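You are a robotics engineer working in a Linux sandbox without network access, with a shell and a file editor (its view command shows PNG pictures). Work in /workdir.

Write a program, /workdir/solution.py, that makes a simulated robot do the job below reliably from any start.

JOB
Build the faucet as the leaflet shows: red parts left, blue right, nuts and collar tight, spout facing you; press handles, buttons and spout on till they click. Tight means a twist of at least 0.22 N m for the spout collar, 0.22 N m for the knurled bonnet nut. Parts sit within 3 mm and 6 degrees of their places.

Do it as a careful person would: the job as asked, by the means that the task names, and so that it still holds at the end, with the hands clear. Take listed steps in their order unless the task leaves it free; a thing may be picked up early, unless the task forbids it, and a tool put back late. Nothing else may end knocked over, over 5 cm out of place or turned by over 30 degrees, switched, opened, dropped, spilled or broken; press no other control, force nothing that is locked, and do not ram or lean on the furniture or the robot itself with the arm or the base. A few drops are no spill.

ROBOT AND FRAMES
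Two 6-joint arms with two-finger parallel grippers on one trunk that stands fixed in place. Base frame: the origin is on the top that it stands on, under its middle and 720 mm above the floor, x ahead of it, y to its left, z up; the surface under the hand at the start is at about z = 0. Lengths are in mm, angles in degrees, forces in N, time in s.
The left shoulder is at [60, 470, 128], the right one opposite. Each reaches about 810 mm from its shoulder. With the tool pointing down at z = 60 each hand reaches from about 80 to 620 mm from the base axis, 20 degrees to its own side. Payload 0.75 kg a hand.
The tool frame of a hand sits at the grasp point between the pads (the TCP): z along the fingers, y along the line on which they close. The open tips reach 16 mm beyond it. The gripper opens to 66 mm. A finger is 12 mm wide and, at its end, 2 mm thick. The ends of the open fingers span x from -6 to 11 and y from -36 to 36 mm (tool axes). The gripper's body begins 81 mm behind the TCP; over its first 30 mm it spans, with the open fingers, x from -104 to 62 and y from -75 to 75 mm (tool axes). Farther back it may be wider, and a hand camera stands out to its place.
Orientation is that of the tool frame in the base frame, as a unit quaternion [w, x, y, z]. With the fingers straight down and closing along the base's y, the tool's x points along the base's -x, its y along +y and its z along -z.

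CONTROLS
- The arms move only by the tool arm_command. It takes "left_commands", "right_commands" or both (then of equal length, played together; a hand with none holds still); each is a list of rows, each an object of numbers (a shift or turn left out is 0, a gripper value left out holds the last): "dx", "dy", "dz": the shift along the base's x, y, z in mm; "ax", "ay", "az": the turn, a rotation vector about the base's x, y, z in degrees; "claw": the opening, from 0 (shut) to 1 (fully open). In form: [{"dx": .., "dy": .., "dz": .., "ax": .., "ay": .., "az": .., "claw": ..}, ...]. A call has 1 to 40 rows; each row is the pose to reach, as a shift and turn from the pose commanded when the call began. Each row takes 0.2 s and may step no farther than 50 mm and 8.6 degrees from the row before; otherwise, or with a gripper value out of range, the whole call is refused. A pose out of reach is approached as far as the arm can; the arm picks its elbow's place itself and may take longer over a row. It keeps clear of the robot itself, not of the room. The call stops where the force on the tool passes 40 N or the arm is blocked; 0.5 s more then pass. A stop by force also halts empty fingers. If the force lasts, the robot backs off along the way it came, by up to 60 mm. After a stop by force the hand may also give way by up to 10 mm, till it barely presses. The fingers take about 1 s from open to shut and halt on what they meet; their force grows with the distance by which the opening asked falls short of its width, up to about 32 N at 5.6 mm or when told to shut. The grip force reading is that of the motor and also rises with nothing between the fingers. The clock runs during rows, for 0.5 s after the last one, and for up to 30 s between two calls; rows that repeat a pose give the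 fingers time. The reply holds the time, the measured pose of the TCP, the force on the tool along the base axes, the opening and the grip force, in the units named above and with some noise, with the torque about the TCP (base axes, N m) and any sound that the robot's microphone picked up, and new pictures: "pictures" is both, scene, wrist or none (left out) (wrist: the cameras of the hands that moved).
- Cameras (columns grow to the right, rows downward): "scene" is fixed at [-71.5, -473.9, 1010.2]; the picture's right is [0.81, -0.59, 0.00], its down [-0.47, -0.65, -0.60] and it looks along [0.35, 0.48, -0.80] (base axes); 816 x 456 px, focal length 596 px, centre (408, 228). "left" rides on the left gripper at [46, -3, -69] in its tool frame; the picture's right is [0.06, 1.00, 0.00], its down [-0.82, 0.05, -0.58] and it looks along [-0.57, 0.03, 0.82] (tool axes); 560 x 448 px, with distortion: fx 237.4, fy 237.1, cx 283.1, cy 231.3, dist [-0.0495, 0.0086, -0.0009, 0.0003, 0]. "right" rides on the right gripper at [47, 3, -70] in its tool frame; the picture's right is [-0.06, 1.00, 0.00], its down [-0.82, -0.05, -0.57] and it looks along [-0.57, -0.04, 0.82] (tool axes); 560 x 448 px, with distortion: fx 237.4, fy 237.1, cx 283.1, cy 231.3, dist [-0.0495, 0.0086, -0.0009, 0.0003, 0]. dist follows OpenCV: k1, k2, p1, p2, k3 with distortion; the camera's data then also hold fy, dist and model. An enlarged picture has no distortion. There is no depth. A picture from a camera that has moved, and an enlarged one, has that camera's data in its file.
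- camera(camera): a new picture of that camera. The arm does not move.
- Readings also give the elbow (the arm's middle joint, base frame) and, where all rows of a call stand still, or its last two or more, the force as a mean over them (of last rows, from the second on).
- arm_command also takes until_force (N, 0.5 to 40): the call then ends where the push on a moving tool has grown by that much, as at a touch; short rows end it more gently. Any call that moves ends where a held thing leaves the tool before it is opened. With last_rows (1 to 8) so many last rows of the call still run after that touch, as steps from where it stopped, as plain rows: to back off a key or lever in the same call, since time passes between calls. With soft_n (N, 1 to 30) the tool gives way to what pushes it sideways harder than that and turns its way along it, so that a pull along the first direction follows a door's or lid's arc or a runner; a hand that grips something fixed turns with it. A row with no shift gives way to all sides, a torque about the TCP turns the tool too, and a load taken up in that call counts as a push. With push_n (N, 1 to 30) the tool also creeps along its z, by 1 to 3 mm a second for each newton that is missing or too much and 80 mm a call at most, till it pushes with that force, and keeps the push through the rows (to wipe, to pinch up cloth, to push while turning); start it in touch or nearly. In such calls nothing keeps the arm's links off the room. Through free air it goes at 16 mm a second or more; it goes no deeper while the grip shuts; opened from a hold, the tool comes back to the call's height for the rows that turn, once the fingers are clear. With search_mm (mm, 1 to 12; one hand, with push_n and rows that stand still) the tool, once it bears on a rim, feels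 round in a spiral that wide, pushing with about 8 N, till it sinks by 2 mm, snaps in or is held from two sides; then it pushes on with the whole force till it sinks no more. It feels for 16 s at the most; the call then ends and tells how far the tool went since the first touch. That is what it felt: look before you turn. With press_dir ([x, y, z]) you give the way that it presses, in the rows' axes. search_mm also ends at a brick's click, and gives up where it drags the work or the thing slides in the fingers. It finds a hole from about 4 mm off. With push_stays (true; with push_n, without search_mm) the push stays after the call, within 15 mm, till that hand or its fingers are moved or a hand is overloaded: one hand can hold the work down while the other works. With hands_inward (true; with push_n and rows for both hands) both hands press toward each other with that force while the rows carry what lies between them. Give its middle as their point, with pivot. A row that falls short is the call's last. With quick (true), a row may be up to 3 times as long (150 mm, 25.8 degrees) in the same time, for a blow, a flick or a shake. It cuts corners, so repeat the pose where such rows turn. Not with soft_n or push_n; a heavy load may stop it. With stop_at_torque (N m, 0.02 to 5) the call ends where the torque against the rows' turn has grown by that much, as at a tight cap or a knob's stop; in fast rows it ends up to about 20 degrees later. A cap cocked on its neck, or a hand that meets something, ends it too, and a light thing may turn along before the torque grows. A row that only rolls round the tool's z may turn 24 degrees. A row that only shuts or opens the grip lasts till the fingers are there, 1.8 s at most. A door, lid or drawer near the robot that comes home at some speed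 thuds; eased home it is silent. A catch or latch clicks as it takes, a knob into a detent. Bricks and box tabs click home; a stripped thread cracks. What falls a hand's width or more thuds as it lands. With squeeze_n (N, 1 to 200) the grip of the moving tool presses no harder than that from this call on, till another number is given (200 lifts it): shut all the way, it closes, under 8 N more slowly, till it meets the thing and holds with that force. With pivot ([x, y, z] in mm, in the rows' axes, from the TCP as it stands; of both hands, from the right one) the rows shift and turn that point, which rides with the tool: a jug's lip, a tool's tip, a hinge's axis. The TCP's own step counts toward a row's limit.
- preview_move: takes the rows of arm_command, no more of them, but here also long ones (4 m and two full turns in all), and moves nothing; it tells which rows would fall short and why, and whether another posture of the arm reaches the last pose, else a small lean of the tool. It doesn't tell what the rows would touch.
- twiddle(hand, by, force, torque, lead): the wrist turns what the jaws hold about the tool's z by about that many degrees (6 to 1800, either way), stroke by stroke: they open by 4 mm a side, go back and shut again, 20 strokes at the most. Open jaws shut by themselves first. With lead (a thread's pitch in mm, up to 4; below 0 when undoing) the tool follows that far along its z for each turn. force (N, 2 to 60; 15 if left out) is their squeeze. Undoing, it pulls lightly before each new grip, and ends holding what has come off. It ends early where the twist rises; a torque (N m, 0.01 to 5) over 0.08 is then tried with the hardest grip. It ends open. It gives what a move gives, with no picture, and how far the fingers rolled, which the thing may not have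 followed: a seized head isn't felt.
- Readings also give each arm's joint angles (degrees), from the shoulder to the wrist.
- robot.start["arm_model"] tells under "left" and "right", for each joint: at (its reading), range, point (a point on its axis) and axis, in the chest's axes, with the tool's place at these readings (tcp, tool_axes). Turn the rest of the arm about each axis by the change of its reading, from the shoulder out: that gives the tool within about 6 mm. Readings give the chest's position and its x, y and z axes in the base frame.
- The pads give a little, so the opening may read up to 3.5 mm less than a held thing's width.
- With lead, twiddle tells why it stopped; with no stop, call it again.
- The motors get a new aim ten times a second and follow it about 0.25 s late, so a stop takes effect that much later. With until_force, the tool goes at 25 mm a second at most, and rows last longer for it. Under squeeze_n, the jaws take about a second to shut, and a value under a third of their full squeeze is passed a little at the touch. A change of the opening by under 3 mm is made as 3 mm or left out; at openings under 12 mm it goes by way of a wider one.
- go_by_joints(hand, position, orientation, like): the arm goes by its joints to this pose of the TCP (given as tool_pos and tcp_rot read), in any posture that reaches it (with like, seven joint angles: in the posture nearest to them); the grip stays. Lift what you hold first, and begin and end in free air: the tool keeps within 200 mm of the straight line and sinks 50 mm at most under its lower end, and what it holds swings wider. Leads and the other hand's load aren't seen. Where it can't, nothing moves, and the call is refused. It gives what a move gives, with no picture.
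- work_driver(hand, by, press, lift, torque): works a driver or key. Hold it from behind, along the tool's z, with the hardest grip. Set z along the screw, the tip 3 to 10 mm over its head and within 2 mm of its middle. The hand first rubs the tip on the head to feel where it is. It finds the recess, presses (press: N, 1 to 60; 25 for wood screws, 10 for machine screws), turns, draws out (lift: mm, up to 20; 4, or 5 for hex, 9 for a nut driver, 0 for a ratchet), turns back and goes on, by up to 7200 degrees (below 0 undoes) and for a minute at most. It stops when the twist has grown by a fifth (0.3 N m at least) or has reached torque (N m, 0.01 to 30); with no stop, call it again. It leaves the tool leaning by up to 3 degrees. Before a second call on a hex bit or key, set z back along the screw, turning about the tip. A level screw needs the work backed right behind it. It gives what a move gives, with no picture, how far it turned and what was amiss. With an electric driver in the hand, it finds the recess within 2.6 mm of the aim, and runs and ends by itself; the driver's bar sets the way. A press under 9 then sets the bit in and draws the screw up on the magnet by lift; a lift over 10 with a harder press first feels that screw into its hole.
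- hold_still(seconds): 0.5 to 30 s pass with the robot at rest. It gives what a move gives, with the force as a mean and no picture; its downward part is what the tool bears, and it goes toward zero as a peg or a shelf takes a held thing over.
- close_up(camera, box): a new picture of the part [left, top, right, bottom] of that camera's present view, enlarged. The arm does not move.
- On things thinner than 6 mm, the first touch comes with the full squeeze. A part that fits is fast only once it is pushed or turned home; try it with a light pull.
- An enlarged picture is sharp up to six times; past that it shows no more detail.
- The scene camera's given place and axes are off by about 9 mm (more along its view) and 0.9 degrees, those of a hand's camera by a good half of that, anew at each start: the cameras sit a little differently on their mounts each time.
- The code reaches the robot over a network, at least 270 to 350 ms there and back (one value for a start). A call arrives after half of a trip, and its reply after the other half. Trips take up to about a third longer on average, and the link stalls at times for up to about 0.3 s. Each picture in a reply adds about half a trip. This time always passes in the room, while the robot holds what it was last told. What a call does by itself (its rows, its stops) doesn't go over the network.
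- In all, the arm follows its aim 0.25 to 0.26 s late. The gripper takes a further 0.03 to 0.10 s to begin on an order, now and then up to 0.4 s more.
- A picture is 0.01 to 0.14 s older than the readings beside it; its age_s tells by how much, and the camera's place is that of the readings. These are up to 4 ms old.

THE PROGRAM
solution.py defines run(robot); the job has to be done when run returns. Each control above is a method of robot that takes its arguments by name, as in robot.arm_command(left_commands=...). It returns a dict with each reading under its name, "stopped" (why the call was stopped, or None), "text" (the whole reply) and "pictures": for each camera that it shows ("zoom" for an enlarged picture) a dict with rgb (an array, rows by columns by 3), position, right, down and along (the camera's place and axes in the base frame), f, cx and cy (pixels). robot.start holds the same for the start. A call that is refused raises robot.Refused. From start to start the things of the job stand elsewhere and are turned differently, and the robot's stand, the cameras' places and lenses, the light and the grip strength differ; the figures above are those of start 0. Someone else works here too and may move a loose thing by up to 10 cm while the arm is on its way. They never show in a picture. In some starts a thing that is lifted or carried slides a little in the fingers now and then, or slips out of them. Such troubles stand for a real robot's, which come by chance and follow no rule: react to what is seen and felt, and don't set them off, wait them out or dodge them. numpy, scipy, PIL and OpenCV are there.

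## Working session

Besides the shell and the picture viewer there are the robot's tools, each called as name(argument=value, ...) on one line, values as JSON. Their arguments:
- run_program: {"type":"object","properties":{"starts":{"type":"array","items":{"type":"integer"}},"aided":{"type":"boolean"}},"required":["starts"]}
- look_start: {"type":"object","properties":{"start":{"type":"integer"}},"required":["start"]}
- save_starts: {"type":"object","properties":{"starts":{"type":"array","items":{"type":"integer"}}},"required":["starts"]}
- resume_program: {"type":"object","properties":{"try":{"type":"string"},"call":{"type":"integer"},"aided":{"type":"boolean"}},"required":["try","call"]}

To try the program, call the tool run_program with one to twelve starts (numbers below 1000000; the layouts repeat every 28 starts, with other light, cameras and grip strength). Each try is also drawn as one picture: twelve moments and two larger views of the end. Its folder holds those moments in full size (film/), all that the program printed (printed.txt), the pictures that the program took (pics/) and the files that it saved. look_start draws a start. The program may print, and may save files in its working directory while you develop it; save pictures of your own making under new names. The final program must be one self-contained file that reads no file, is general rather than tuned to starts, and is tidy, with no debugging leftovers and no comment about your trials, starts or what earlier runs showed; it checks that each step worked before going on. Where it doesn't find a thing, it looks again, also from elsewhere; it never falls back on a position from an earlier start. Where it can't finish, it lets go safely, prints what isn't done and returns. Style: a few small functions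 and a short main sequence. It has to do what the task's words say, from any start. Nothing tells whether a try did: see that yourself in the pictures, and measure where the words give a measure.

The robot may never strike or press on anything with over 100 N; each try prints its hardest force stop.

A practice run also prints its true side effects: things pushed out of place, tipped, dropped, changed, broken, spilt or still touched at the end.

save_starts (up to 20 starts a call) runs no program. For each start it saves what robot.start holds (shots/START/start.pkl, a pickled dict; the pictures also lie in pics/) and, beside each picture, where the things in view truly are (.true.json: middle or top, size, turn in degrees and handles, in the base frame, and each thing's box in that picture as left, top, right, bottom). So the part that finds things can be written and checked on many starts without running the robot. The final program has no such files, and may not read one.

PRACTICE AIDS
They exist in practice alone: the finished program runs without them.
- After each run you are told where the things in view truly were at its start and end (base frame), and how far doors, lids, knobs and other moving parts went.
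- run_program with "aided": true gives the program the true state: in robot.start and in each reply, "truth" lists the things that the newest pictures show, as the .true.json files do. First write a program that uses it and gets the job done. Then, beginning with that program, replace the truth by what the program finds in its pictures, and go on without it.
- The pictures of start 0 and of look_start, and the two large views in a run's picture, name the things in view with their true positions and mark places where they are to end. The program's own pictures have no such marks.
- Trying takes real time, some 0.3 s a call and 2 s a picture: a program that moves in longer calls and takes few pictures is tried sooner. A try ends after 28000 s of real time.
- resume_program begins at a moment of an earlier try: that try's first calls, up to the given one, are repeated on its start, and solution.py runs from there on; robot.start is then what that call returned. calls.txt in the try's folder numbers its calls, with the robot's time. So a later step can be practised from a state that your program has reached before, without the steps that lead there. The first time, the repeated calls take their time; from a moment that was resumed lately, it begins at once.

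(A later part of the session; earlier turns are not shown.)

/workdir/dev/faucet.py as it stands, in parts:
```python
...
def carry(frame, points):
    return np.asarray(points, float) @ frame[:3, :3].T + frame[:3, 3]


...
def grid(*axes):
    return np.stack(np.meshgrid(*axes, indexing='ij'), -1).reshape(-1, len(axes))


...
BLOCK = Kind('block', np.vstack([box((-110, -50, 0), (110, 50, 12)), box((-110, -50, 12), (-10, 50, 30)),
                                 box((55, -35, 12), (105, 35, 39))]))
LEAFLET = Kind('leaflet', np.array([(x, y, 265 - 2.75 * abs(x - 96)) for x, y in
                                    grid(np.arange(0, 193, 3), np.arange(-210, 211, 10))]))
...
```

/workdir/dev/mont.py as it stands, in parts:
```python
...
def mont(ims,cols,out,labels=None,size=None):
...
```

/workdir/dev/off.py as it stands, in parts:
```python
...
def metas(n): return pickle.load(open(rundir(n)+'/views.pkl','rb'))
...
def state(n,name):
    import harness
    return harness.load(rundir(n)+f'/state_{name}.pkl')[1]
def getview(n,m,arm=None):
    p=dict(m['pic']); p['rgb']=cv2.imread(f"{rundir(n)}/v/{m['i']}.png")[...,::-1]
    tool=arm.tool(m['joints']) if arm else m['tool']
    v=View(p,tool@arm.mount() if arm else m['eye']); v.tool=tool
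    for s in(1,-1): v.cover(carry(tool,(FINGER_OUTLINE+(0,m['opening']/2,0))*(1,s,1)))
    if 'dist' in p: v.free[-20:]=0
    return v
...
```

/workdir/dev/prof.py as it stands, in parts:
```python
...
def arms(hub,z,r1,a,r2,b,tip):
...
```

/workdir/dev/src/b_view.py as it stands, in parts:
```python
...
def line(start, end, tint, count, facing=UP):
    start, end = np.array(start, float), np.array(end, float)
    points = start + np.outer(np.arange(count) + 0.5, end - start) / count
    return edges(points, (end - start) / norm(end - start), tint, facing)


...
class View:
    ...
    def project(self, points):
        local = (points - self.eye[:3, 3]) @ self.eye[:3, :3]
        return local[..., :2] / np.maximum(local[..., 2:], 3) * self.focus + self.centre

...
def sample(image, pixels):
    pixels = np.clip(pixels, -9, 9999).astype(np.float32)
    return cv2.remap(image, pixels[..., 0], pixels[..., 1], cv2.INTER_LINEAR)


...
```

```bash
cd /workdir; cat dev/src/h_handle.py dev/src/i_build.py; cat dev/harness.py dev/run_head.py dev/run_mech.py dev/stub.py dev/off.py dev/build.py
```

```text
# ---------------------------------------------------------------- picking and placing

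@dataclass
class Grip:
    """The poses of tool and pads in a thing's frame, how far the hand backs off to be clear of it, and a cost."""
    tool: np.ndarray
    pads: np.ndarray
    depth: float
    cost: float


@dataclass
class Move:
    cost: float
    arm: Arm = None
    grip: Grip = None
    source: np.ndarray = None
    goal: np.ndarray = None


def backed(tool, distance):
    return tool @ pose((0, 0, -distance))


def open_width(kind):
    return min(kind.width + 25, FULL_OPENING)


def grip_on(kind, spin=0, lean=0, height=None):
    height = height or kind.grip
    pads = pose((0, 0, height), (0, 0, spin))
    tool = pads @ about('y', lean) @ DOWN @ pose((-kind.offset, 0, -8))
    return Grip(tool, pads, 45 if kind is SPOUT and lean else kind.height - height + 12, abs(lean / 6) ** 1.5)


def grips(kind):
    if kind is SPOUT:
        sides = ((285, -36, 118), (300, -36, 118), (270, -45, 112), (285, -45, 112), (255, -55, 112), (270, -55, 112))
        return [grip_on(kind)] + [grip_on(kind, *side) for side in sides]
    return [grip_on(kind, spin, lean) for lean in (0, 12, -12, 24, -24) for spin in kind.spins]


def awkwardness(arm, obstacles, tool, opening):
    """A cost for a pose of the hand: high near obstacles and near the ends of the wrist's range."""
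    points, joints = arm.body(tool, opening), arm.joints_for(tool)
    gaps = np.minimum(obstacles.query(points, distance_upper_bound=45)[0], points[:, 2] + 3)
    return (np.exp(-gaps / 3) + 0.02 * np.exp(-gaps / 15)).sum() + (joints[5] / 200) ** 2 + abs(joints[3]) / 100


def best_turn(arm, obstacles, kind, frame, grip, lift):
    """The cost of the handiest of the turns that a thing allows, and its frame turned so."""
    best = np.inf, frame
    for angle in range(0, 360, kind.period):
        turned = frame @ about('z', angle)
        tools = turned @ grip.tool, backed(turned @ grip.tool, grip.depth + 25), raised(turned @ grip.tool, lift)
        if all(map(arm.reaches, tools)):
            cost = sum(awkwardness(arm, obstacles, tool, open_width(kind)) for tool in tools[:2])
            best = min(best, (cost, turned), key=lambda option: option[0])
    return best


def best_move(world, obstacles, kind, source, goal, lift):
    best = Move(np.inf)
    for grip, arm in itertools.product(grips(kind), world.arms):
        if grip.cost < best.cost:
            (first, start), (second, end) = (best_turn(arm, obstacles, kind, *place) for place in
                                             ((source, grip, 45), (goal, grip, lift)))
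            best = min(best, Move(grip.cost + first + second, arm, grip, start, end), key=lambda move: move.cost)
    return best


def free_spots(obstacles, kind):
    """Places on the table between the arms, those with most room round them first."""
    spots = []
    for x, y, angle in grid(range(120, 440, 20), range(-100, 101, 20), [0] if kind.round else range(0, kind.period, 15)):
        frame = pose((x, y, 0), (0, 0, angle))
        room = clearance(obstacles, carry(frame, kind.cloud[::3]), 60)
        if room > 15:
            spots.append((room - np.hypot(x - 60, 470 + abs(y)) / 4, frame))
    return [frame for _, frame in sorted(spots, key=lambda spot: -spot[0])]


def plan(world, thing, seat, lift):
    """The next move of a thing: to its seat, or to a spot from which the other arm can take it there."""
    obstacles, kind = world.obstacles([thing]), thing.kind
    best = best_move(world, obstacles, kind, thing.pose, seat, lift)
    direct = best.cost
    for spot in free_spots(obstacles, kind)[:8] if direct > 12 else ():
        move = best_move(world, obstacles, kind, thing.pose, spot, 30)
        move.cost += 6 + best_move(world, obstacles, kind, spot, seat, lift).cost
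        best = min(best, move, key=lambda move: move.cost)
    if best.cost == np.inf:
        raise Trouble(f'no way to move the {kind.name}')
    return best, best.cost == direct


def measure(arm, kind, frame, spread, origin=np.eye(4)):
    """Fits a thing's pose in an enlarged picture. The spread is along and about the axes of origin, in its frame."""
    view, model = arm.zoom(carry(frame, kind.cloud), 14 + 2 * max(spread[:2])), placed(kind.edges, inv(origin))
    fit = locate(view, model, frame @ origin, spread)
    fit.pose = fit.pose @ inv(origin)
    return fit


def check_load(arm):
    """Makes sure that the load is still between the fingers, and measures how it sits there."""
    kind = arm.load.kind
    if arm.opening() < kind.width - 5:
        raise Trouble(f'the {kind.name} has left the fingers')
    for slide, swing in ((1.5, 1.5), (6, 14)):
        fit = measure(arm, kind, arm.load_pose(), (slide, 0.7, slide, 0.2, swing, 0 if kind.round else 1.5), arm.grip.pads)
        if fit.share > 0.45:
            arm.hold = inv(arm.tool()) @ fit.pose
            return
    raise Trouble(f'the {kind.name} sits badly in the fingers')


def close_on(arm, frame, grip):
    """Lowers the open fingers round a thing."""
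    arm.slide(backed(frame @ grip.tool, 5), 6)
    arm.slide(frame @ grip.tool, 2)


def pick(world, thing, move):
    arm, kind, grip, thing.pose = move.arm, thing.kind, move.grip, move.source
    travel(world, arm, backed(thing.pose @ grip.tool, grip.depth + 25), open_width(kind))
    for spread in (6, 2, 2, 2):
        fit = measure(arm, kind, thing.pose, (spread, spread, 0.5, 0.3, 0.3, 0 if kind.round else spread / 2))
        if fit.share < 0.4:
            raise Trouble(f'the {kind.name} is not where it was seen')
        thing.pose = fit.pose
        if spread < 6 and norm((inv(thing.pose @ grip.tool) @ arm.tool())[:2, 3]) < 2:
            break
        arm.settle(*(backed(thing.pose @ grip.tool, grip.depth + more) for more in (24, 0)))
    close_on(arm, thing.pose, grip)
    arm.set_opening(0)
    arm.load, arm.hold, arm.grip = thing, inv(arm.tool()) @ thing.pose, grip
    arm.slide(raised(arm.tool(), 45 if kind is SPOUT else 30), 6)
    check_load(arm)


def hover(world, arm, place):
    """Brings the load to just over a place."""
    travel(world, arm, raised(place, 28) @ inv(arm.hold))
    check_load(arm)
    arm.settle(*(raised(place, height) @ inv(arm.hold) for height in (25, 4)))


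def press(arm, force, rows=3, **options):
    return arm.send([np.zeros(6)] * rows, push_n=force, press_dir=[0, 0, -1], **options)


def let_go(arm):
    arm.set_opening(open_width(arm.load.kind))
    arm.load = None
    arm.slide(backed(arm.tool(), arm.grip.depth + 25), 8)


def set_down(world, arm, spot):
    hover(world, arm, spot)
    press(arm, 2, 6)
    arm.load.pose = moved(spot, difference(arm.load_pose(), spot) * (1, 1, 0, 0, 0, 1))
    let_go(arm)


# ---------------------------------------------------------------- fitting the parts

@dataclass
class Seat:
    """Where a part goes: heights are those of its foot over the slab."""
    kind: Kind
    along: float
    home: float
    entry: float            # where it first meets the work
    rest: float = None      # where it comes to lie before it is screwed or pressed home
    turn: float = 0

    def pose(self, world):
        return world.slab @ pose((0, self.along, self.home), (0, 0, self.turn))


def lower(arm, frame, rest):
    """Lowers the load along the axis of a frame to a height, feeling for the way wherever it bears on a rim."""
    def height():
        return (inv(frame) @ arm.load_pose())[2, 3]

    for _ in range(4):
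        aim = height()
        while rest + 1.5 < height() < aim + 3.5:
            aim = max(height() - 7, rest - 1.5)
            arm.slide(raised(frame, aim) @ inv(arm.hold), 2.5)
        before = height()
        if before < rest + 2.5:
            return True
        press(arm, 8, search_mm=4)
        if height() > before - 1.5:
            return False
        frame = moved(frame, difference(arm.load_pose(), frame) * (1, 1, 0, 0, 0, 0))
    return height() < rest + 2.5
"""Logging harness (development only)."""
import sys, pickle, time, builtins, traceback, copy, os
import numpy as np
np.set_printoptions(precision=2,suppress=True,linewidth=190)
OUT=None
class Rec:
    def __init__(s,robot,n0=0):
        s._r=robot; s.n=n0; s.start=robot.start; s.Refused=robot.Refused; s.log=[]; s.truth={}; s.t=0; s.lastpic=None
    def __getattr__(s,name):
        f=getattr(s._r,name)
        def g(**kw):
            s.n+=1; r=f(**kw); s.t=r.get('time',s.t)
            s.log.append((s.n,name,kw,{k:v for k,v in r.items() if k!='pictures'}))
            if r.get('stopped'): dbg('  STOP',name,r['stopped'])
            return r
        return g
REC=None; VIEWS=[]; TAG=['']
def dbg(*a): print(f'[{REC.n if REC else 0} {REC.t if REC else 0:.0f}s]',*a,file=OUT)
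def attach(F,robot,n0=0):
    global REC,OUT
    OUT=open('dbg.txt','a',buffering=1)
    REC=Rec(robot,n0)
    old=F.Arm.view
    def view(s,picture,masked=True):
        v=old(s,picture,masked)
        if masked:
            import cv2
            os.makedirs('v',exist_ok=True); i=len(VIEWS)
            meta=dict(i=i,n=REC.n,tag=TAG[0],side=s.side,joints=s.joints(),tool=s.tool(),error=s.error.copy(),opening=s.opening(),eye=v.eye,truth=REC.log[-1][3].get('truth'),pic={k:x for k,x in picture.items() if k!='rgb'})
            cv2.imwrite(f'v/{i}.png',picture['rgb'][...,::-1]); VIEWS.append(meta); v.index=i
        return v
    F.Arm.view=view
    oldfit=F.Fit.__init__
    def fit(s,view,model,guess,*a,**k):
        oldfit(s,view,model,guess,*a,**k)
        dbg('   fit v',getattr(view,'index','-'),getattr(model,'__name__',''),'share %.2f'%s.share,s.count,'at',s.pose[:3,3],'moved',F.difference(s.pose,guess))
    F.Fit.__init__=fit
    return REC
class P(pickle.Pickler):
    def persistent_id(s,o):
        import faucet as F
        if isinstance(o,F.Kind): return ('kind',o.name)
        if isinstance(o,F.Link): return ('link','')
def load(path,link=None):
    import faucet as F
    class U(pickle.Unpickler):
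        def persistent_load(s,p): return link if p[0]=='link' else [k for k in vars(F).values() if isinstance(k,F.Kind) and k.name==p[1]][0]
    return U(open(path,'rb')).load()
def snapshot(world,name,extra=None):
    P(open(f'state_{name}.pkl','wb')).dump((REC.n,world,extra)); dbg('SNAP',name)
def restore(run,name,robot):
    import faucet as F, glob
    n,world,extra=load(glob.glob(f'/workdir/runs/{run:03d}_*')[0]+f'/state_{name}.pkl',F.Link(robot)); REC.n=n
    for a in world.arms: a.slack=getattr(a,"slack",np.zeros(6)); a.load=getattr(a,"load",None)
    return world,extra
def finish():
    pickle.dump(REC.log,open('log.pkl','wb')); pickle.dump(VIEWS,open('views.pkl','wb'))
import sys; sys.path.insert(0,'/workdir/dev')
import harness as H, faucet as F, numpy as np, traceback, time, stub
from harness import dbg
from faucet import *
def first(w,kind): return [t for t in w.things if t.kind is kind and not t.fitted][0]
def rel(w,T): return difference(inv(w.slab)@T,pose())
def st(arm): return f"open {arm.opening():.1f} gf {float(arm.reading('grasp_force')):.1f} F {arm.reading('force')} M {arm.reading('moment')}"
def say(r): return r['text'].split('left_tool_pos')[0].replace('\n',' | ')[:400]
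def run(robot):
    R=H.attach(F,robot); t0=time.time()
    try: main(R)
    except Exception: dbg(traceback.format_exc())
    dbg('real',time.time()-t0); H.finish()
def tail(r): return {k:v for k,v in r.items() if k in('heard','fingers rolled','strokes') or 'went since' in k}
def wrapf(owner,name,after):
    old=getattr(owner,name)
    def f(*a,**k):
        pre=after(None,*a,**k); r=old(*a,**k); after((r,pre),*a,**k); return r
    setattr(owner,name,f)
def _settle(r,s,a,b,*k):
    if r is None: return H.REC.n
    dbg('   settle',H.REC.n-r[1],difference(s.tool(),b))
def _slide(r,s,g,*a,**k):
    if r is None: return s.tool()
    dbg('      slide',difference(g,r[1])[:3],'miss',difference(s.tool(),g),'F',s.reading('force'),tail(r[0]))
def _press(r,arm,force,*a,**k):
    if r is None: return arm.tool(),H.REC.t
    dbg('   press',force,k,'%.0fs'%(H.REC.t-r[1][1]),'went',difference(arm.tool(),r[1][0]),st(arm),tail(r[0]))
def _check(r,arm):
    if r is None: return arm.hold
    dbg('   load',arm.load.kind.name,'change',difference(arm.hold,r[1]),'vs nominal',difference(arm.hold,inv(arm.grip.tool)),st(arm))
def _plan(r,w,thing,*a):
    if r is None: H.TAG[0]=thing.kind.name; return time.time()
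    m,direct=r[0]; dbg('PLAN',thing.kind.name,thing.pose[:3,3],m.arm.side,direct,'cost %.1f'%m.cost,'lean %.0f'%(180-tilt(m.grip.tool)),m.goal[:3,3],'%.1fs'%(time.time()-r[1]))
wrapf(F.Arm,'settle',_settle); wrapf(F.Arm,'slide',_slide); wrapf(F,'press',_press); wrapf(F,'check_load',_check); wrapf(F,'plan',_plan)
from faucet import *
import faucet as F, numpy as np, glob, json, os
from faucet import *
NAMES={'faucet deck plate':PLATE,'spout collar':COLLAR,'knurled bonnet nut':NUT,'handle dome':DOME,'cross handle':HANDLE,'red valve cartridge':RED_CARTRIDGE,'blue valve cartridge':BLUE_CARTRIDGE,'red index button':RED_BUTTON,'blue index button':BLUE_BUTTON,'gooseneck spout':SPOUT,'faucet parts block':BLOCK,'leaflet':LEAFLET}
def things_from(truths):
    out=[]
    for t in truths:
        k=NAMES.get(t['name']); c=np.array(t['centre'])
        if k is None: continue
        T=pose((c[0],c[1],t['foot_top_z'][0]),(0,0,t['yaw'] if k.spins or k in(BLOCK,LEAFLET,SPOUT) else 0))
        if k is LEAFLET: T=T@about('z',90)@pose((-96,0,0))
        if k is BLOCK: T=T@about('z',90)
        if k is SPOUT: T=T@about('z',-90)@pose((-55,0,0))
        if not any(o.kind is k and norm(o.pose[:2,3]-T[:2,3])<15 for o in out): out.append(Thing(k,T))
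    return out
def all_truth(R): return [t for l in R.log for t in (l[3].get('truth') or [])]+list(R.start.get('truth') or [])
def show(R,word):
    tr=R.close_up(camera='scene',box=[0,0,816,456]).get('truth') or []
    return [(t['name'],t['centre'],t['yaw'],t['tilt'],t['foot_top_z']) for t in tr if word in t['name']]
"""offline helpers"""
import sys,pickle,time; sys.path.insert(0,'/workdir/dev')
import numpy as np, cv2, build
build_src=build.source(); open('/workdir/dev/faucet.py','w').write(build_src)
import faucet as F
from faucet import *
from mont import mont
np.set_printoptions(precision=2,suppress=True,linewidth=190)
import glob
def rundir(n): return glob.glob(f'/workdir/runs/{int(n):03d}_*')[0]
def metas(n): return pickle.load(open(rundir(n)+'/views.pkl','rb'))
def logs(n): return pickle.load(open(rundir(n)+'/log.pkl','rb'))
def state(n,name):
    import harness
    return harness.load(rundir(n)+f'/state_{name}.pkl')[1]
def getview(n,m,arm=None):
    p=dict(m['pic']); p['rgb']=cv2.imread(f"{rundir(n)}/v/{m['i']}.png")[...,::-1]
    tool=arm.tool(m['joints']) if arm else m['tool']
    v=View(p,tool@arm.mount() if arm else m['eye']); v.tool=tool
    for s in(1,-1): v.cover(carry(tool,(FINGER_OUTLINE+(0,m['opening']/2,0))*(1,s,1)))
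    if 'dist' in p: v.free[-20:]=0
    return v
def draw(v,model,T,im=None,reach=3):
    im=v.rgb.astype(np.uint8).copy() if im is None else im; rows,px,n=v.trace(model,T); off,ok,seen=find_edges(v,rows,px,n,reach)
    for u,k,o,g,s in zip(px,n,off,ok,seen):
        c=(0,255,0) if g and abs(o)<1 else (255,255,0) if g else (255,0,255) if s else (90,90,255)
        if abs(u).max()<2000: cv2.line(im,tuple(int(x) for x in np.round(u*16)),tuple(int(x) for x in np.round((u+2.5*k)*16)),c,1,cv2.LINE_AA,4)
    return im
import glob
def source(): return ''.join(open(f).read() for f in sorted(glob.glob('/workdir/dev/src/*.py')))
if __name__=='__main__': open('/workdir/dev/faucet.py','w').write(source())
```

```bash
cd /workdir; cat dev/tab.py dev/sheet.py dev/mont.py dev/py; dev/py dev/tab.py | head -80
```

```text
import json,pickle
short={'faucet deck plate':'plate','red valve cartridge':'Rc','blue valve cartridge':'Bc','handle dome':'dome','spout collar':'col','knurled bonnet nut':'nut','cross handle':'X','blue index button':'Bb','red index button':'Rb','gooseneck spout':'sp','faucet parts block':'blk','leaflet':'leaf'}
for s in range(28):
    t=json.load(open(f'shots/{s}/pics/000_scene.true.json'))['things']
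    d=pickle.load(open(f'shots/{s}/start.pkl','rb'))
    t.sort(key=lambda x:short.get(x['name'],x['name']))
    print(s,' '.join(f"{short.get(x['name'],x['name'])}({x['centre'][0]:.0f},{x['centre'][1]:.0f},{x['foot_top_z'][0]:.0f}" +(f",y{x['yaw']:.0f}" if short.get(x['name']) in('plate','sp','blk','leaf') else '')+(f",T{x['tilt']:.0f}" if x['tilt'] else '')+')'+('' if 'box' in x else '*') for x in t))
"""sheet.py RUN [first last] : montage of the views of a run"""
from off import *
n=int(sys.argv[1]); M=metas(n)
sel=[int(a) for a in sys.argv[2].split(',')] if len(sys.argv)>2 and ',' in sys.argv[2] else range(int(sys.argv[2]),min(int(sys.argv[3]),len(M))) if len(sys.argv)>3 else range(len(M))
ims=[cv2.imread(f"{rundir(n)}/v/{i}.png")[...,::-1] for i in sel]
c=4 if len(ims)>6 else 3 if len(ims)>4 else 2
mont(ims,c,'/workdir/out/s.jpg',[f"{i} {M[i]['tag']}" for i in sel],(400,320) if c==4 else (520,416))
import sys,cv2,numpy as np
def mont(ims,cols,out,labels=None,size=None):
    size=size or ims[0].shape[1::-1]
    r=[]
    for i,im in enumerate(ims):
        k=min(size[0]/im.shape[1],size[1]/im.shape[0])
        t=cv2.resize(im,None,fx=k,fy=k,interpolation=cv2.INTER_AREA if k<1 else cv2.INTER_LINEAR)[:size[1],:size[0]]
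        c=np.zeros((size[1],size[0],3),np.uint8); c[:t.shape[0],:t.shape[1]]=t if t.ndim==3 else t[...,None]
        if labels: cv2.putText(c,str(labels[i]),(4,16),0,.5,(0,255,0),1,cv2.LINE_AA)
        r.append(c)
    while len(r)%cols: r.append(np.zeros_like(r[0]))
    cv2.imwrite(out,np.vstack([np.hstack(r[i:i+cols]) for i in range(0,len(r),cols)])[...,::-1],[1,92])
#!/bin/bash
PYTHONPATH=/workdir/dev:$PYTHONPATH exec python3 "$@"
0 Bb(451,-247,0) Bc(179,49,0) Rc(285,-239,12) X(514,-337,0) X(170,-38,0) blk(275,-236,0,y-121) col(446,408,0) dome(17,174,0) dome(42,336,0) leaf(617,107,0,y-92) nut(410,571,0) nut(295,464,0) plate(337,312,0,y7) sp(318,-328,10,y-31,T2)
1 Bb(166,-591,0) Bc(188,-376,0) Rb(411,-276,0)* Rc(171,-252,0) X(488,-489,0) X(267,-626,0) blk(310,-391,0,y-94) col(429,24,0) dome(126,229,0) dome(157,65,0) leaf(583,-7,0,y-87) nut(336,145,0) nut(414,200,0) plate(339,391,0,y-3) sp(391,-453,10,y-4,T2)
2 Bb(131,-268,0) Bc(356,-435,0) Rb(256,-334,0) Rc(141,-65,0) X(39,-290,0) X(372,-106,0) blk(294,-241,0,y-81) col(376,147,0)* dome(109,-8,0) dome(495,430,0) leaf(542,38,0,y-90) nut(297,416,0) nut(388,362,0) plate(86,259,0,y168) sp(387,-282,10,y9,T2)
3 Bc(191,-542,0) Rc(381,-338,0) X(207,-671,0) X(301,-674,0) blk(347,-540,0,y-88) col(364,185,0) dome(78,-196,0) dome(147,59,0) leaf(578,-190,0,y-91) nut(238,176,0) nut(486,265,0) plate(391,-118,0,y-97) sp(434,-593,10,y2,T2)
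4 Bb(161,-265,0) Bc(360,-254,0) Rb(453,-412,0) Rc(168,-352,0) X(443,-750,0) X(127,-635,0) blk(380,-529,0,y-99) col(452,35,0) dome(259,122,0) dome(441,-190,0) leaf(607,-195,0,y-91) nut(98,161,0) nut(384,177,0) plate(261,-8,0,y-10) sp(455,-598,10,y-9,T2)
5 Bb(350,52,0) Bc(426,-229,0) Rb(305,-367,0) Rc(218,-248,0) X(77,-91,0) X(391,-18,0) blk(262,-181,0,y-88) col(453,463,0) dome(358,474,0) dome(392,173,0) nut(225,470,0) nut(303,605,0) plate(63,209,0,y-112) sp(348,-235,10,y2,T2)
6 Bc(286,-418,0) Rb(480,-172,0)* Rc(152,-172,0) X(452,-66,0) X(196,-357,0) blk(317,-218,0,y-88) col(558,352,0) dome(450,55,0) dome(161,198,0) nut(220,464,0) nut(383,451,0) plate(328,343,0,y-1) sp(405,-271,10,y2,T2)
7 Bb(163,-360,0) Bc(229,-396,0) Rb(456,-182,0) Rc(283,-397,0) X(93,-260,0) X(434,-58,0) blk(320,-210,0,y-90) col(484,322,0) dome(422,129,0) dome(216,572,0) leaf(624,102,0,y-90) nut(238,498,0) nut(510,384,0) plate(257,357,0,y11) sp(405,-266,10,y0,T2)
8 Bb(488,-354,0) Bc(287,-404,0) Rb(177,-407,0)* Rc(449,-288,0) X(480,-511,0) X(405,-32,0)* blk(274,-311,0,y-88) col(519,308,0) dome(453,115,0) dome(61,130,0) leaf(615,0,0,y-89) nut(146,303,0) nut(450,376,0)* plate(338,230,0,y-180) sp(360,-364,10,y2,T2)
9 Bb(426,-390,0) Bc(293,-372,0) Rb(202,-135,0) Rc(357,-131,0) X(32,-191,0) X(493,-201,0) blk(315,-225,0,y-85) col(387,483,0) dome(271,554,0) dome(446,388,0) leaf(623,102,0,y-90) nut(210,444,0) nut(472,541,0) plate(276,284,0,y6) sp(404,-274,10,y5,T2)
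10 Bb(149,-343,0)* Bc(466,-370,0) Rb(289,-225,0)* Rc(399,-124,0) X(258,-420,0) X(336,-519,0) blk(321,-308,0,y-89) col(429,271,0) dome(405,77,0) dome(389,-39,0)* leaf(587,-106,0,y-84) nut(190,430,0) nut(375,358,0) plate(230,282,0,y-178) sp(407,-363,10,y1,T2)
11 Bb(318,-232,0) Bc(386,-335,0) Rb(339,-189,0) Rc(425,-326,0) X(170,-636,0) X(76,-284,0) blk(294,-462,0,y-80) col(386,229,0) dome(105,280,0) dome(109,-22,0) leaf(566,-251,0,y-90) nut(53,130,0) nut(218,157,0) plate(329,41,0,y-11) sp(387,-503,10,y10,T2)
12 Bb(360,-530,0)* Bc(298,-597,0) Rb(389,-503,0,T180)* Rc(220,-464,-4,T90) X(113,-309,0) X(451,-633,0) blk(368,-411,0,y-79) col(405,194,0) dome(494,288,0) dome(118,229,0) leaf(558,-47,0,y-92) nut(300,278,0) nut(242,372,0) plate(226,105,0,y5) sp(462,-449,10,y11,T2)
13 Bb(210,-578,0) Bc(232,-438,0) Rb(242,-707,0) Rc(188,-331,0) X(324,-663,0) blk(320,-510,0,y-90) col(480,169,0) dome(275,121,0) dome(125,-138,0) leaf(558,-297,0,y-91) nut(209,272,0) nut(391,201,0) plate(301,42,0,y-1) sp(405,-566,10,y0,T2)
14 Bb(261,-235,0) Bc(155,-200,0) Rb(417,25,12) Rc(189,-147,0) X(383,-549,0) X(441,-152,0) blk(366,-339,0,y-80) col(257,240,0) dome(466,437,0) dome(34,298,0) leaf(625,-116,0,y-91) nut(206,378,0) nut(395,313,0) plate(436,73,0,y-89) sp(459,-380,10,y10,T2)
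15 Bb(403,-187,0)* Bc(169,-102,0) Rb(149,-150,0)* Rc(143,-348,0) X(366,-495,0) X(495,-304,0) blk(311,-311,0,y-94) col(454,253,0) dome(99,156,0) dome(497,397,0) leaf(609,10,0,y-90) nut(298,423,0) nut(287,266,0) plate(415,38,0,y99) sp(392,-372,10,y-4,T2)
16 Bb(476,-361,0) Bc(487,-223,0) Rb(170,-146,0) Rc(181,-495,0) X(411,-125,0) X(263,-482,0) blk(269,-363,0,y-90) col(472,9,0) dome(349,130,0) dome(149,-71,0) leaf(622,-72,0,y-90) nut(247,364,0) nut(350,203,0) plate(147,170,0,y69) sp(354,-418,10,y0,T2)
17 Bb(342,-583,0) Bc(424,-239,0) Rb(379,-625,0) Rc(144,-568,0) X(211,-607,0) X(485,-425,0) blk(319,-445,0,y-90) col(431,154,0)* dome(309,227,0) dome(406,-152,0) leaf(611,-120,0,y-90) nut(183,201,0) nut(521,192,0) plate(347,60,0,y-1) sp(404,-500,10,y0,T2)
18 Bb(147,-568,0)* Bc(192,-379,0) Rb(387,-304,0) Rc(331,-434,0) X(453,-393,0) blk(302,-545,0,y-106) col(473,78,0) dome(452,-97,0) dome(463,188,0) leaf(613,-250,0,y-88) nut(217,275,0) nut(292,224,0) plate(278,60,0,y-134) sp(368,-622,10,y-16,T2)
19 Bb(459,-411,0) Bc(446,-238,0) Rb(145,-306,0) Rc(257,-504,0) X(94,-119,0) X(537,-296,0) blk(307,-327,0,y-91) col(385,280,0) dome(506,318,0) dome(101,150,0) leaf(600,6,0,y-96) nut(312,325,0) nut(244,442,0) plate(415,82,0,y95) sp(390,-385,10,y-1,T2)
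20 Bb(159,-88,0) Bc(456,-163,0) Rb(288,-69,-4,T90) Rc(302,-231,0) X(182,-280,0) X(299,-400,0) col(435,435,0) dome(373,157,0) dome(210,658,0) leaf(546,141,0,y-95) nut(215,486,0) nut(335,511,0) plate(235,317,0,y-4) sp(369,-193,10,y3,T2)
21 Bb(322,-229,0)* Bc(314,-406,0) Rb(468,-29,0) Rc(135,18,0) X(397,-492,0) X(238,-515,0) blk(320,-310,0,y-90) col(508,327,0) dome(407,-43,0) dome(64,132,0) leaf(626,6,0,y-91) nut(116,348,0) nut(221,410,0) plate(368,204,0,y-17) sp(405,-366,10,y0,T2)
22 Bb(282,-324,0) Bc(221,-605,0) Rb(403,-320,0) Rc(169,-549,0) X(176,-151,0) X(327,-634,0) blk(356,-419,0,y-82) col(448,206,0) dome(309,137,0) dome(271,259,0) leaf(599,-97,0,y-97) nut(123,202,0) nut(245,388,0) plate(421,-8,0,y-88) sp(448,-462,10,y8,T2)
23 Bb(316,-342,0) Bc(409,-367,0) Rb(440,38,0) Rc(408,-31,0) X(217,-317,0) X(559,-257,0) blk(273,-211,0,y-89) col(388,432,0) dome(362,554,0) dome(115,135,0) leaf(595,57,0,y-91) nut(213,475,0) nut(298,435,0) plate(353,322,0,y0) sp(359,-265,10,y1,T2)
24 Bb(269,-441,0) Bc(181,-519,0) Rb(474,-264,0) Rc(281,-551,0)* X(136,-133,0) X(124,-324,0) blk(347,-348,0,y-91) col(539,278,0) dome(114,301,0) dome(426,-66,0) leaf(602,-83,0,y-91) nut(266,278,0) nut(377,351,0) plate(299,167,0,y165) sp(432,-405,10,y-1,T2)
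25 Bb(265,-641,0) Bc(326,-538,0) Rb(150,-155,0) Rc(188,-226,0) X(355,-651,0) X(73,-227,0) blk(348,-434,0,y-94) col(499,94,0) dome(402,-221,0) dome(67,130,0) nut(174,152,0) nut(216,225,0) plate(292,36,0,y-12) sp(429,-496,10,y-4,T2)
26 Bb(321,-491,0) Bc(454,-236,0) Rb(349,-319,12) Rc(199,-115,0) X(248,-490,0) X(78,-126,0) blk(323,-352,0,y-94) col(540,248,0)* dome(176,216,0) dome(268,239,0) leaf(613,-40,0,y-90) nut(337,378,0) nut(340,471,0) plate(426,179,0,y90) sp(404,-414,10,y-4,T2)
27 Bb(504,-477,0) Bc(275,-563,0) Rc(361,-296,0) X(129,-631,0) X(336,-754,0) blk(323,-496,0,y-89) col(444,31,0) dome(117,-78,0) dome(163,11,0) leaf(564,-221,0,y-89) nut(243,248,0) nut(344,124,0) plate(426,225,0,y-91) sp(408,-551,10,y1,T2)
```

View /workdir/start0/pics/000_scene.png

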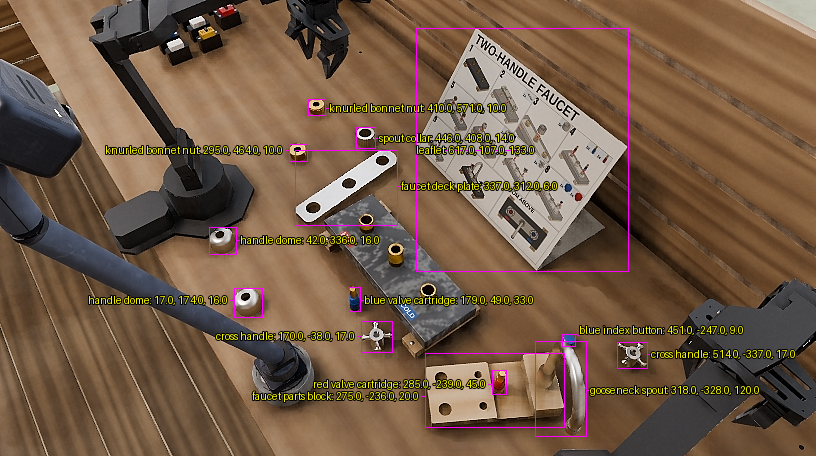

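```bash
cd /workdir; cat > /tmp/a.py <<'E'
from off import *
M=metas(13); w=state(13,'surveyed')
ims=[]
for i in (5,6,15,17):
    m=M[i]; v=getview(13,m,w.arms[m['side']=='right'])
    log=np.log(cv2.GaussianBlur(v.rgb,(0,0),0.7)+8)
    warm,pink=log[...,0]-log[...,2],log[...,0]-log[...,1]
    lum=log[...,1]
    wood=(warm>0.3)&(warm<0.9)&(v.free>0)
    w0=np.median(warm[wood]); p0=np.median(pink[wood])
    a=np.clip(128+(warm-w0)*200,0,255); b=np.clip(128+(pink-p0/w0*warm)*700,0,255)
    ims+= [v.rgb.astype(np.uint8),a.astype(np.uint8),b.astype(np.uint8)]
mont(ims,3,'out/s.jpg',None,(560,448))
E
dev/py /tmp/a.py
```

```text
(no output)
```

View /workdir/out/s.jpg

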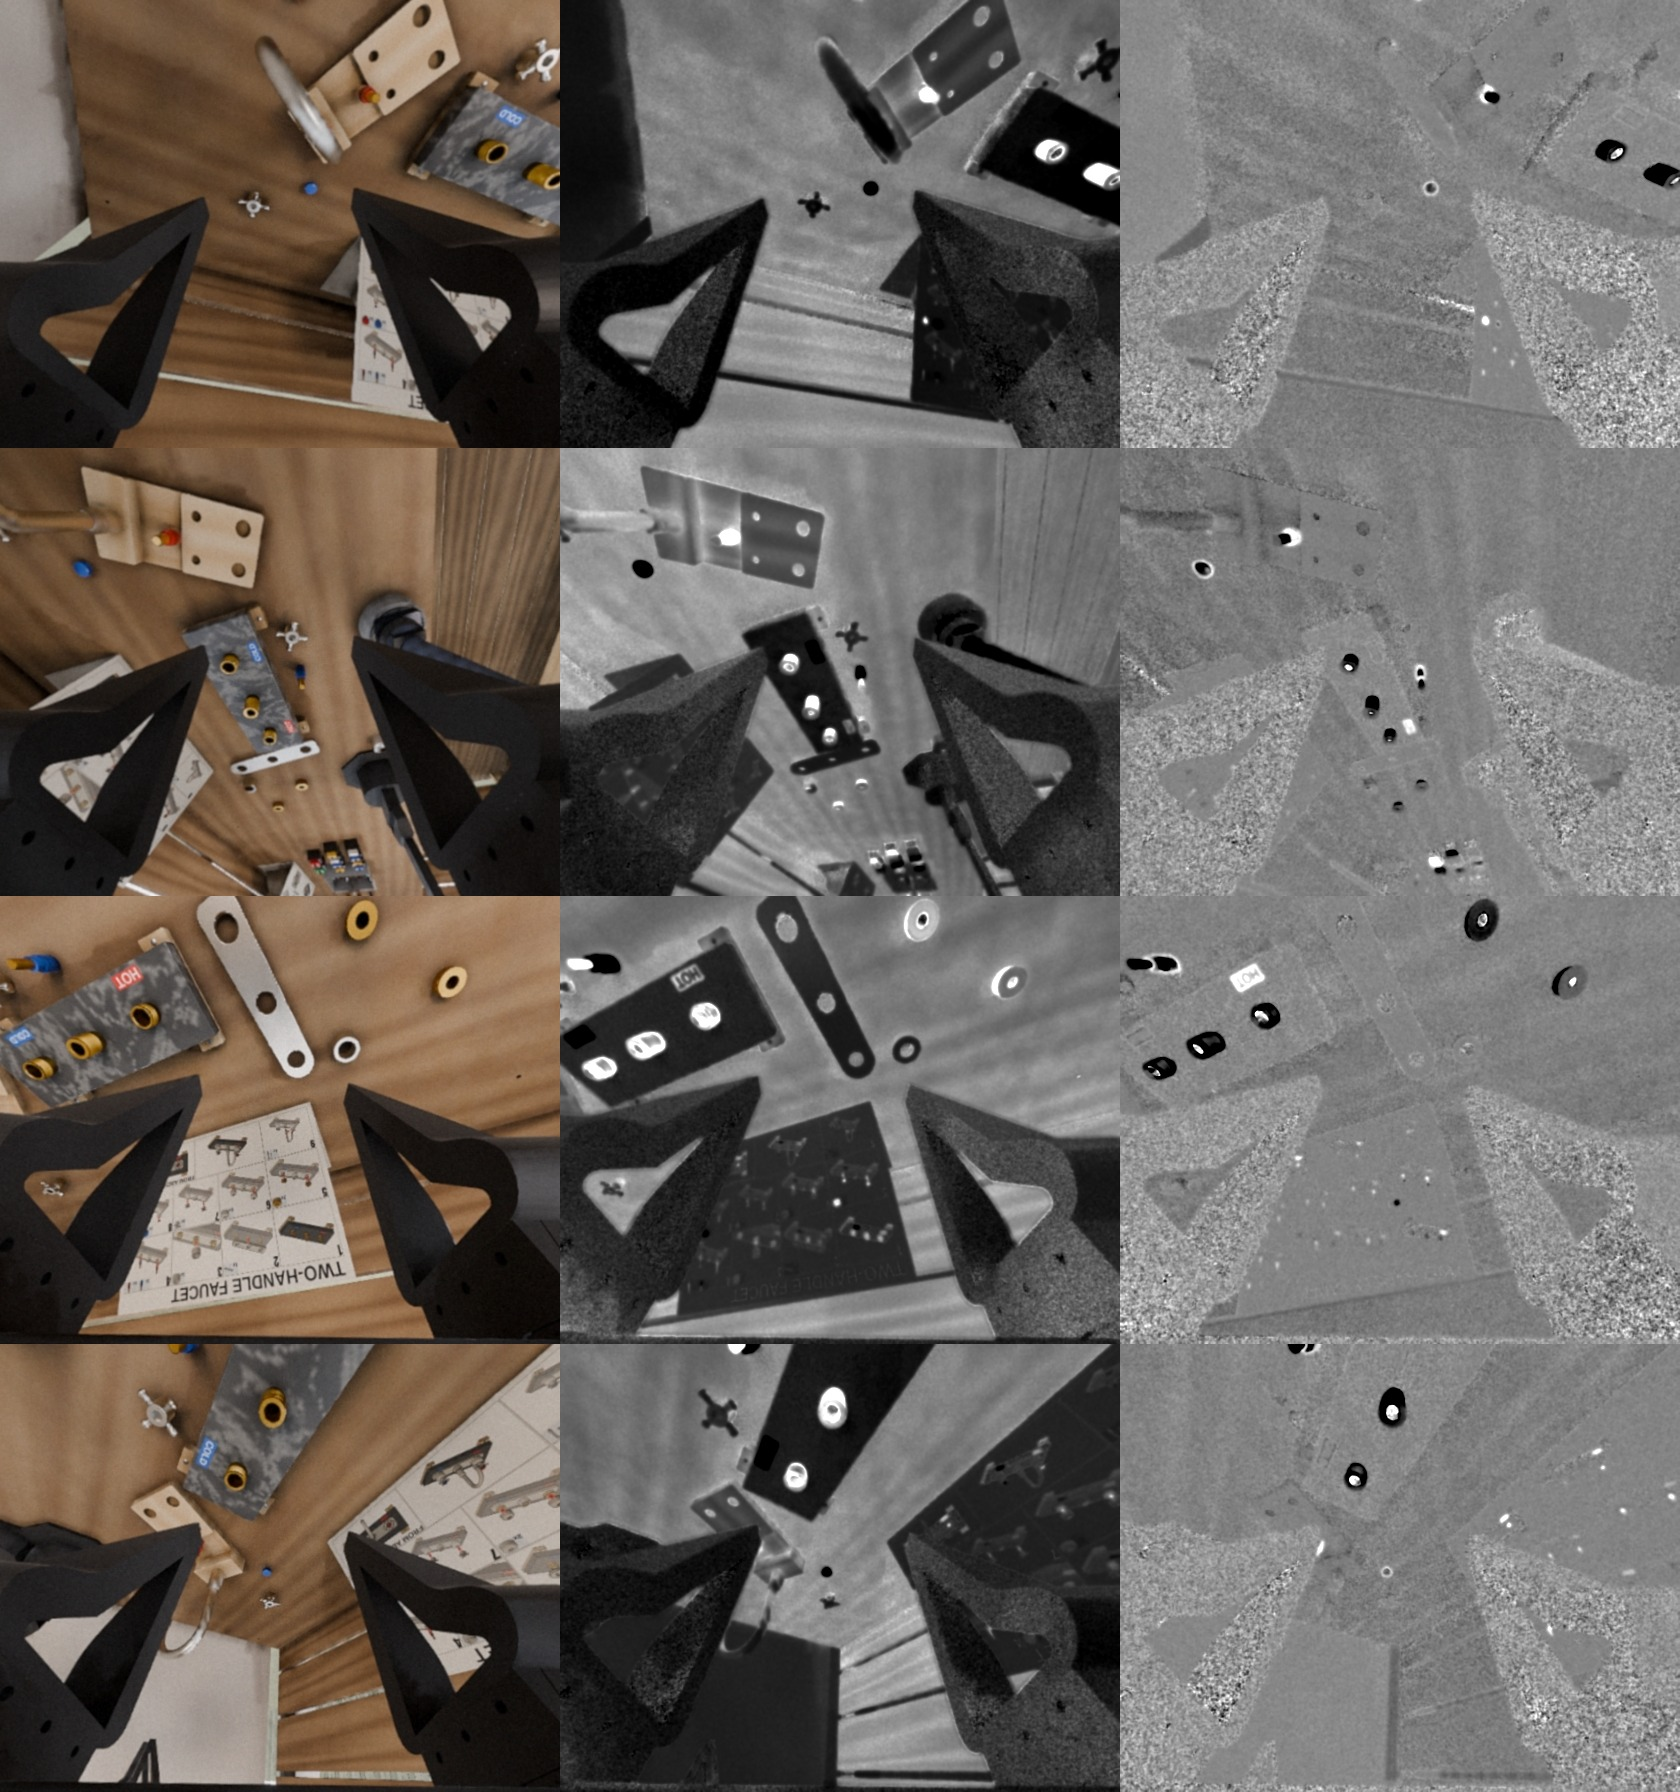

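```bash
cd /workdir; cat > /tmp/a.py <<'E'
from off import *
ims=[cv2.imread(f'shots/{s}/pics/000_right.png')[:260,:,::-1] for s in range(0,40)]
mont(ims,5,'out/s.jpg',list(range(40)),(336,156))
E
dev/py /tmp/a.py
```

```text
(no output)
```

View /workdir/out/s.jpg

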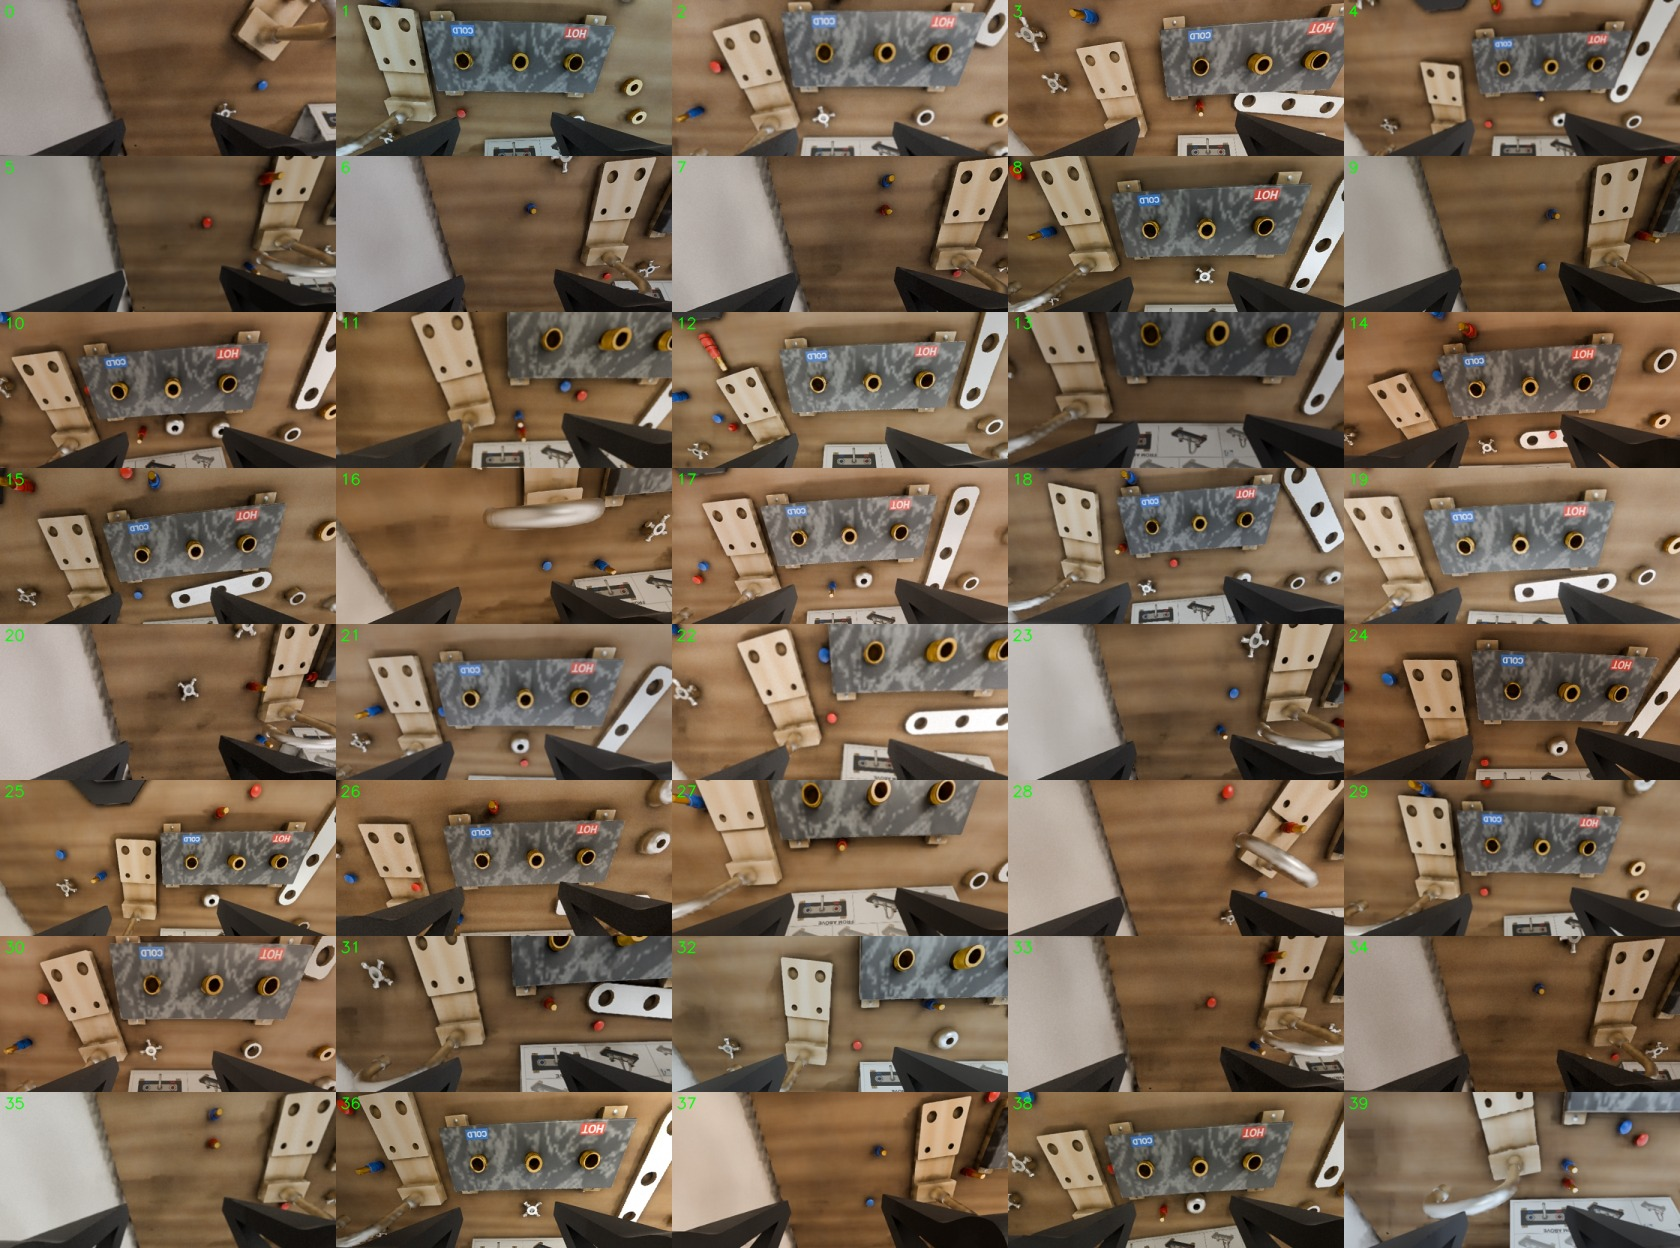

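```bash
cd /workdir; cat > /tmp/a.py <<'E'
from off import *
M=metas(13); w=state(13,'surveyed')
B=[t for t in w.things if t.kind is BLOCK][0].pose; print(B)
L=[t for t in w.things if t.kind is LEAFLET][0].pose; print(L)
ims=[]
for i,z in ((5,30),(6,30),(5,12),(6,12),(5,39),(6,39)):
    m=M[i]; v=getview(13,m,w.arms[m['side']=='right'])
    y,x=np.arange(70,-70,-1/3),np.arange(-130,130,1/3)
    g=grid(y,x,[z])[:,[1,0,2]]
    im=sample(v.rgb,v.project(carry(B,g)).reshape(len(y),len(x),2)).astype(np.uint8)
    for k in range(-120,130,20): cv2.line(im,((k+130)*3,0),((k+130)*3,420),(0,255,0) if k==0 else (0,120,120),1)
    for k in range(-60,70,20): cv2.line(im,(0,(70-k)*3),(780,(70-k)*3),(0,255,0) if k==0 else (0,120,120),1)
    ims.append(im)
mont(ims,2,'out/s.jpg',['z30','z30','z12','z12','z39','z39'])
E
dev/py /tmp/a.py
```

```text
[[   0.86    0.52    0.    275.  ]
 [  -0.52    0.86    0.   -236.  ]
 [   0.      0.      1.      0.  ]
 [   0.      0.      0.      1.  ]]
[[  1.     0.03   0.   521.06]
 [ -0.03   1.     0.   110.35]
 [  0.     0.     1.     0.  ]
 [  0.     0.     0.     1.  ]]
```

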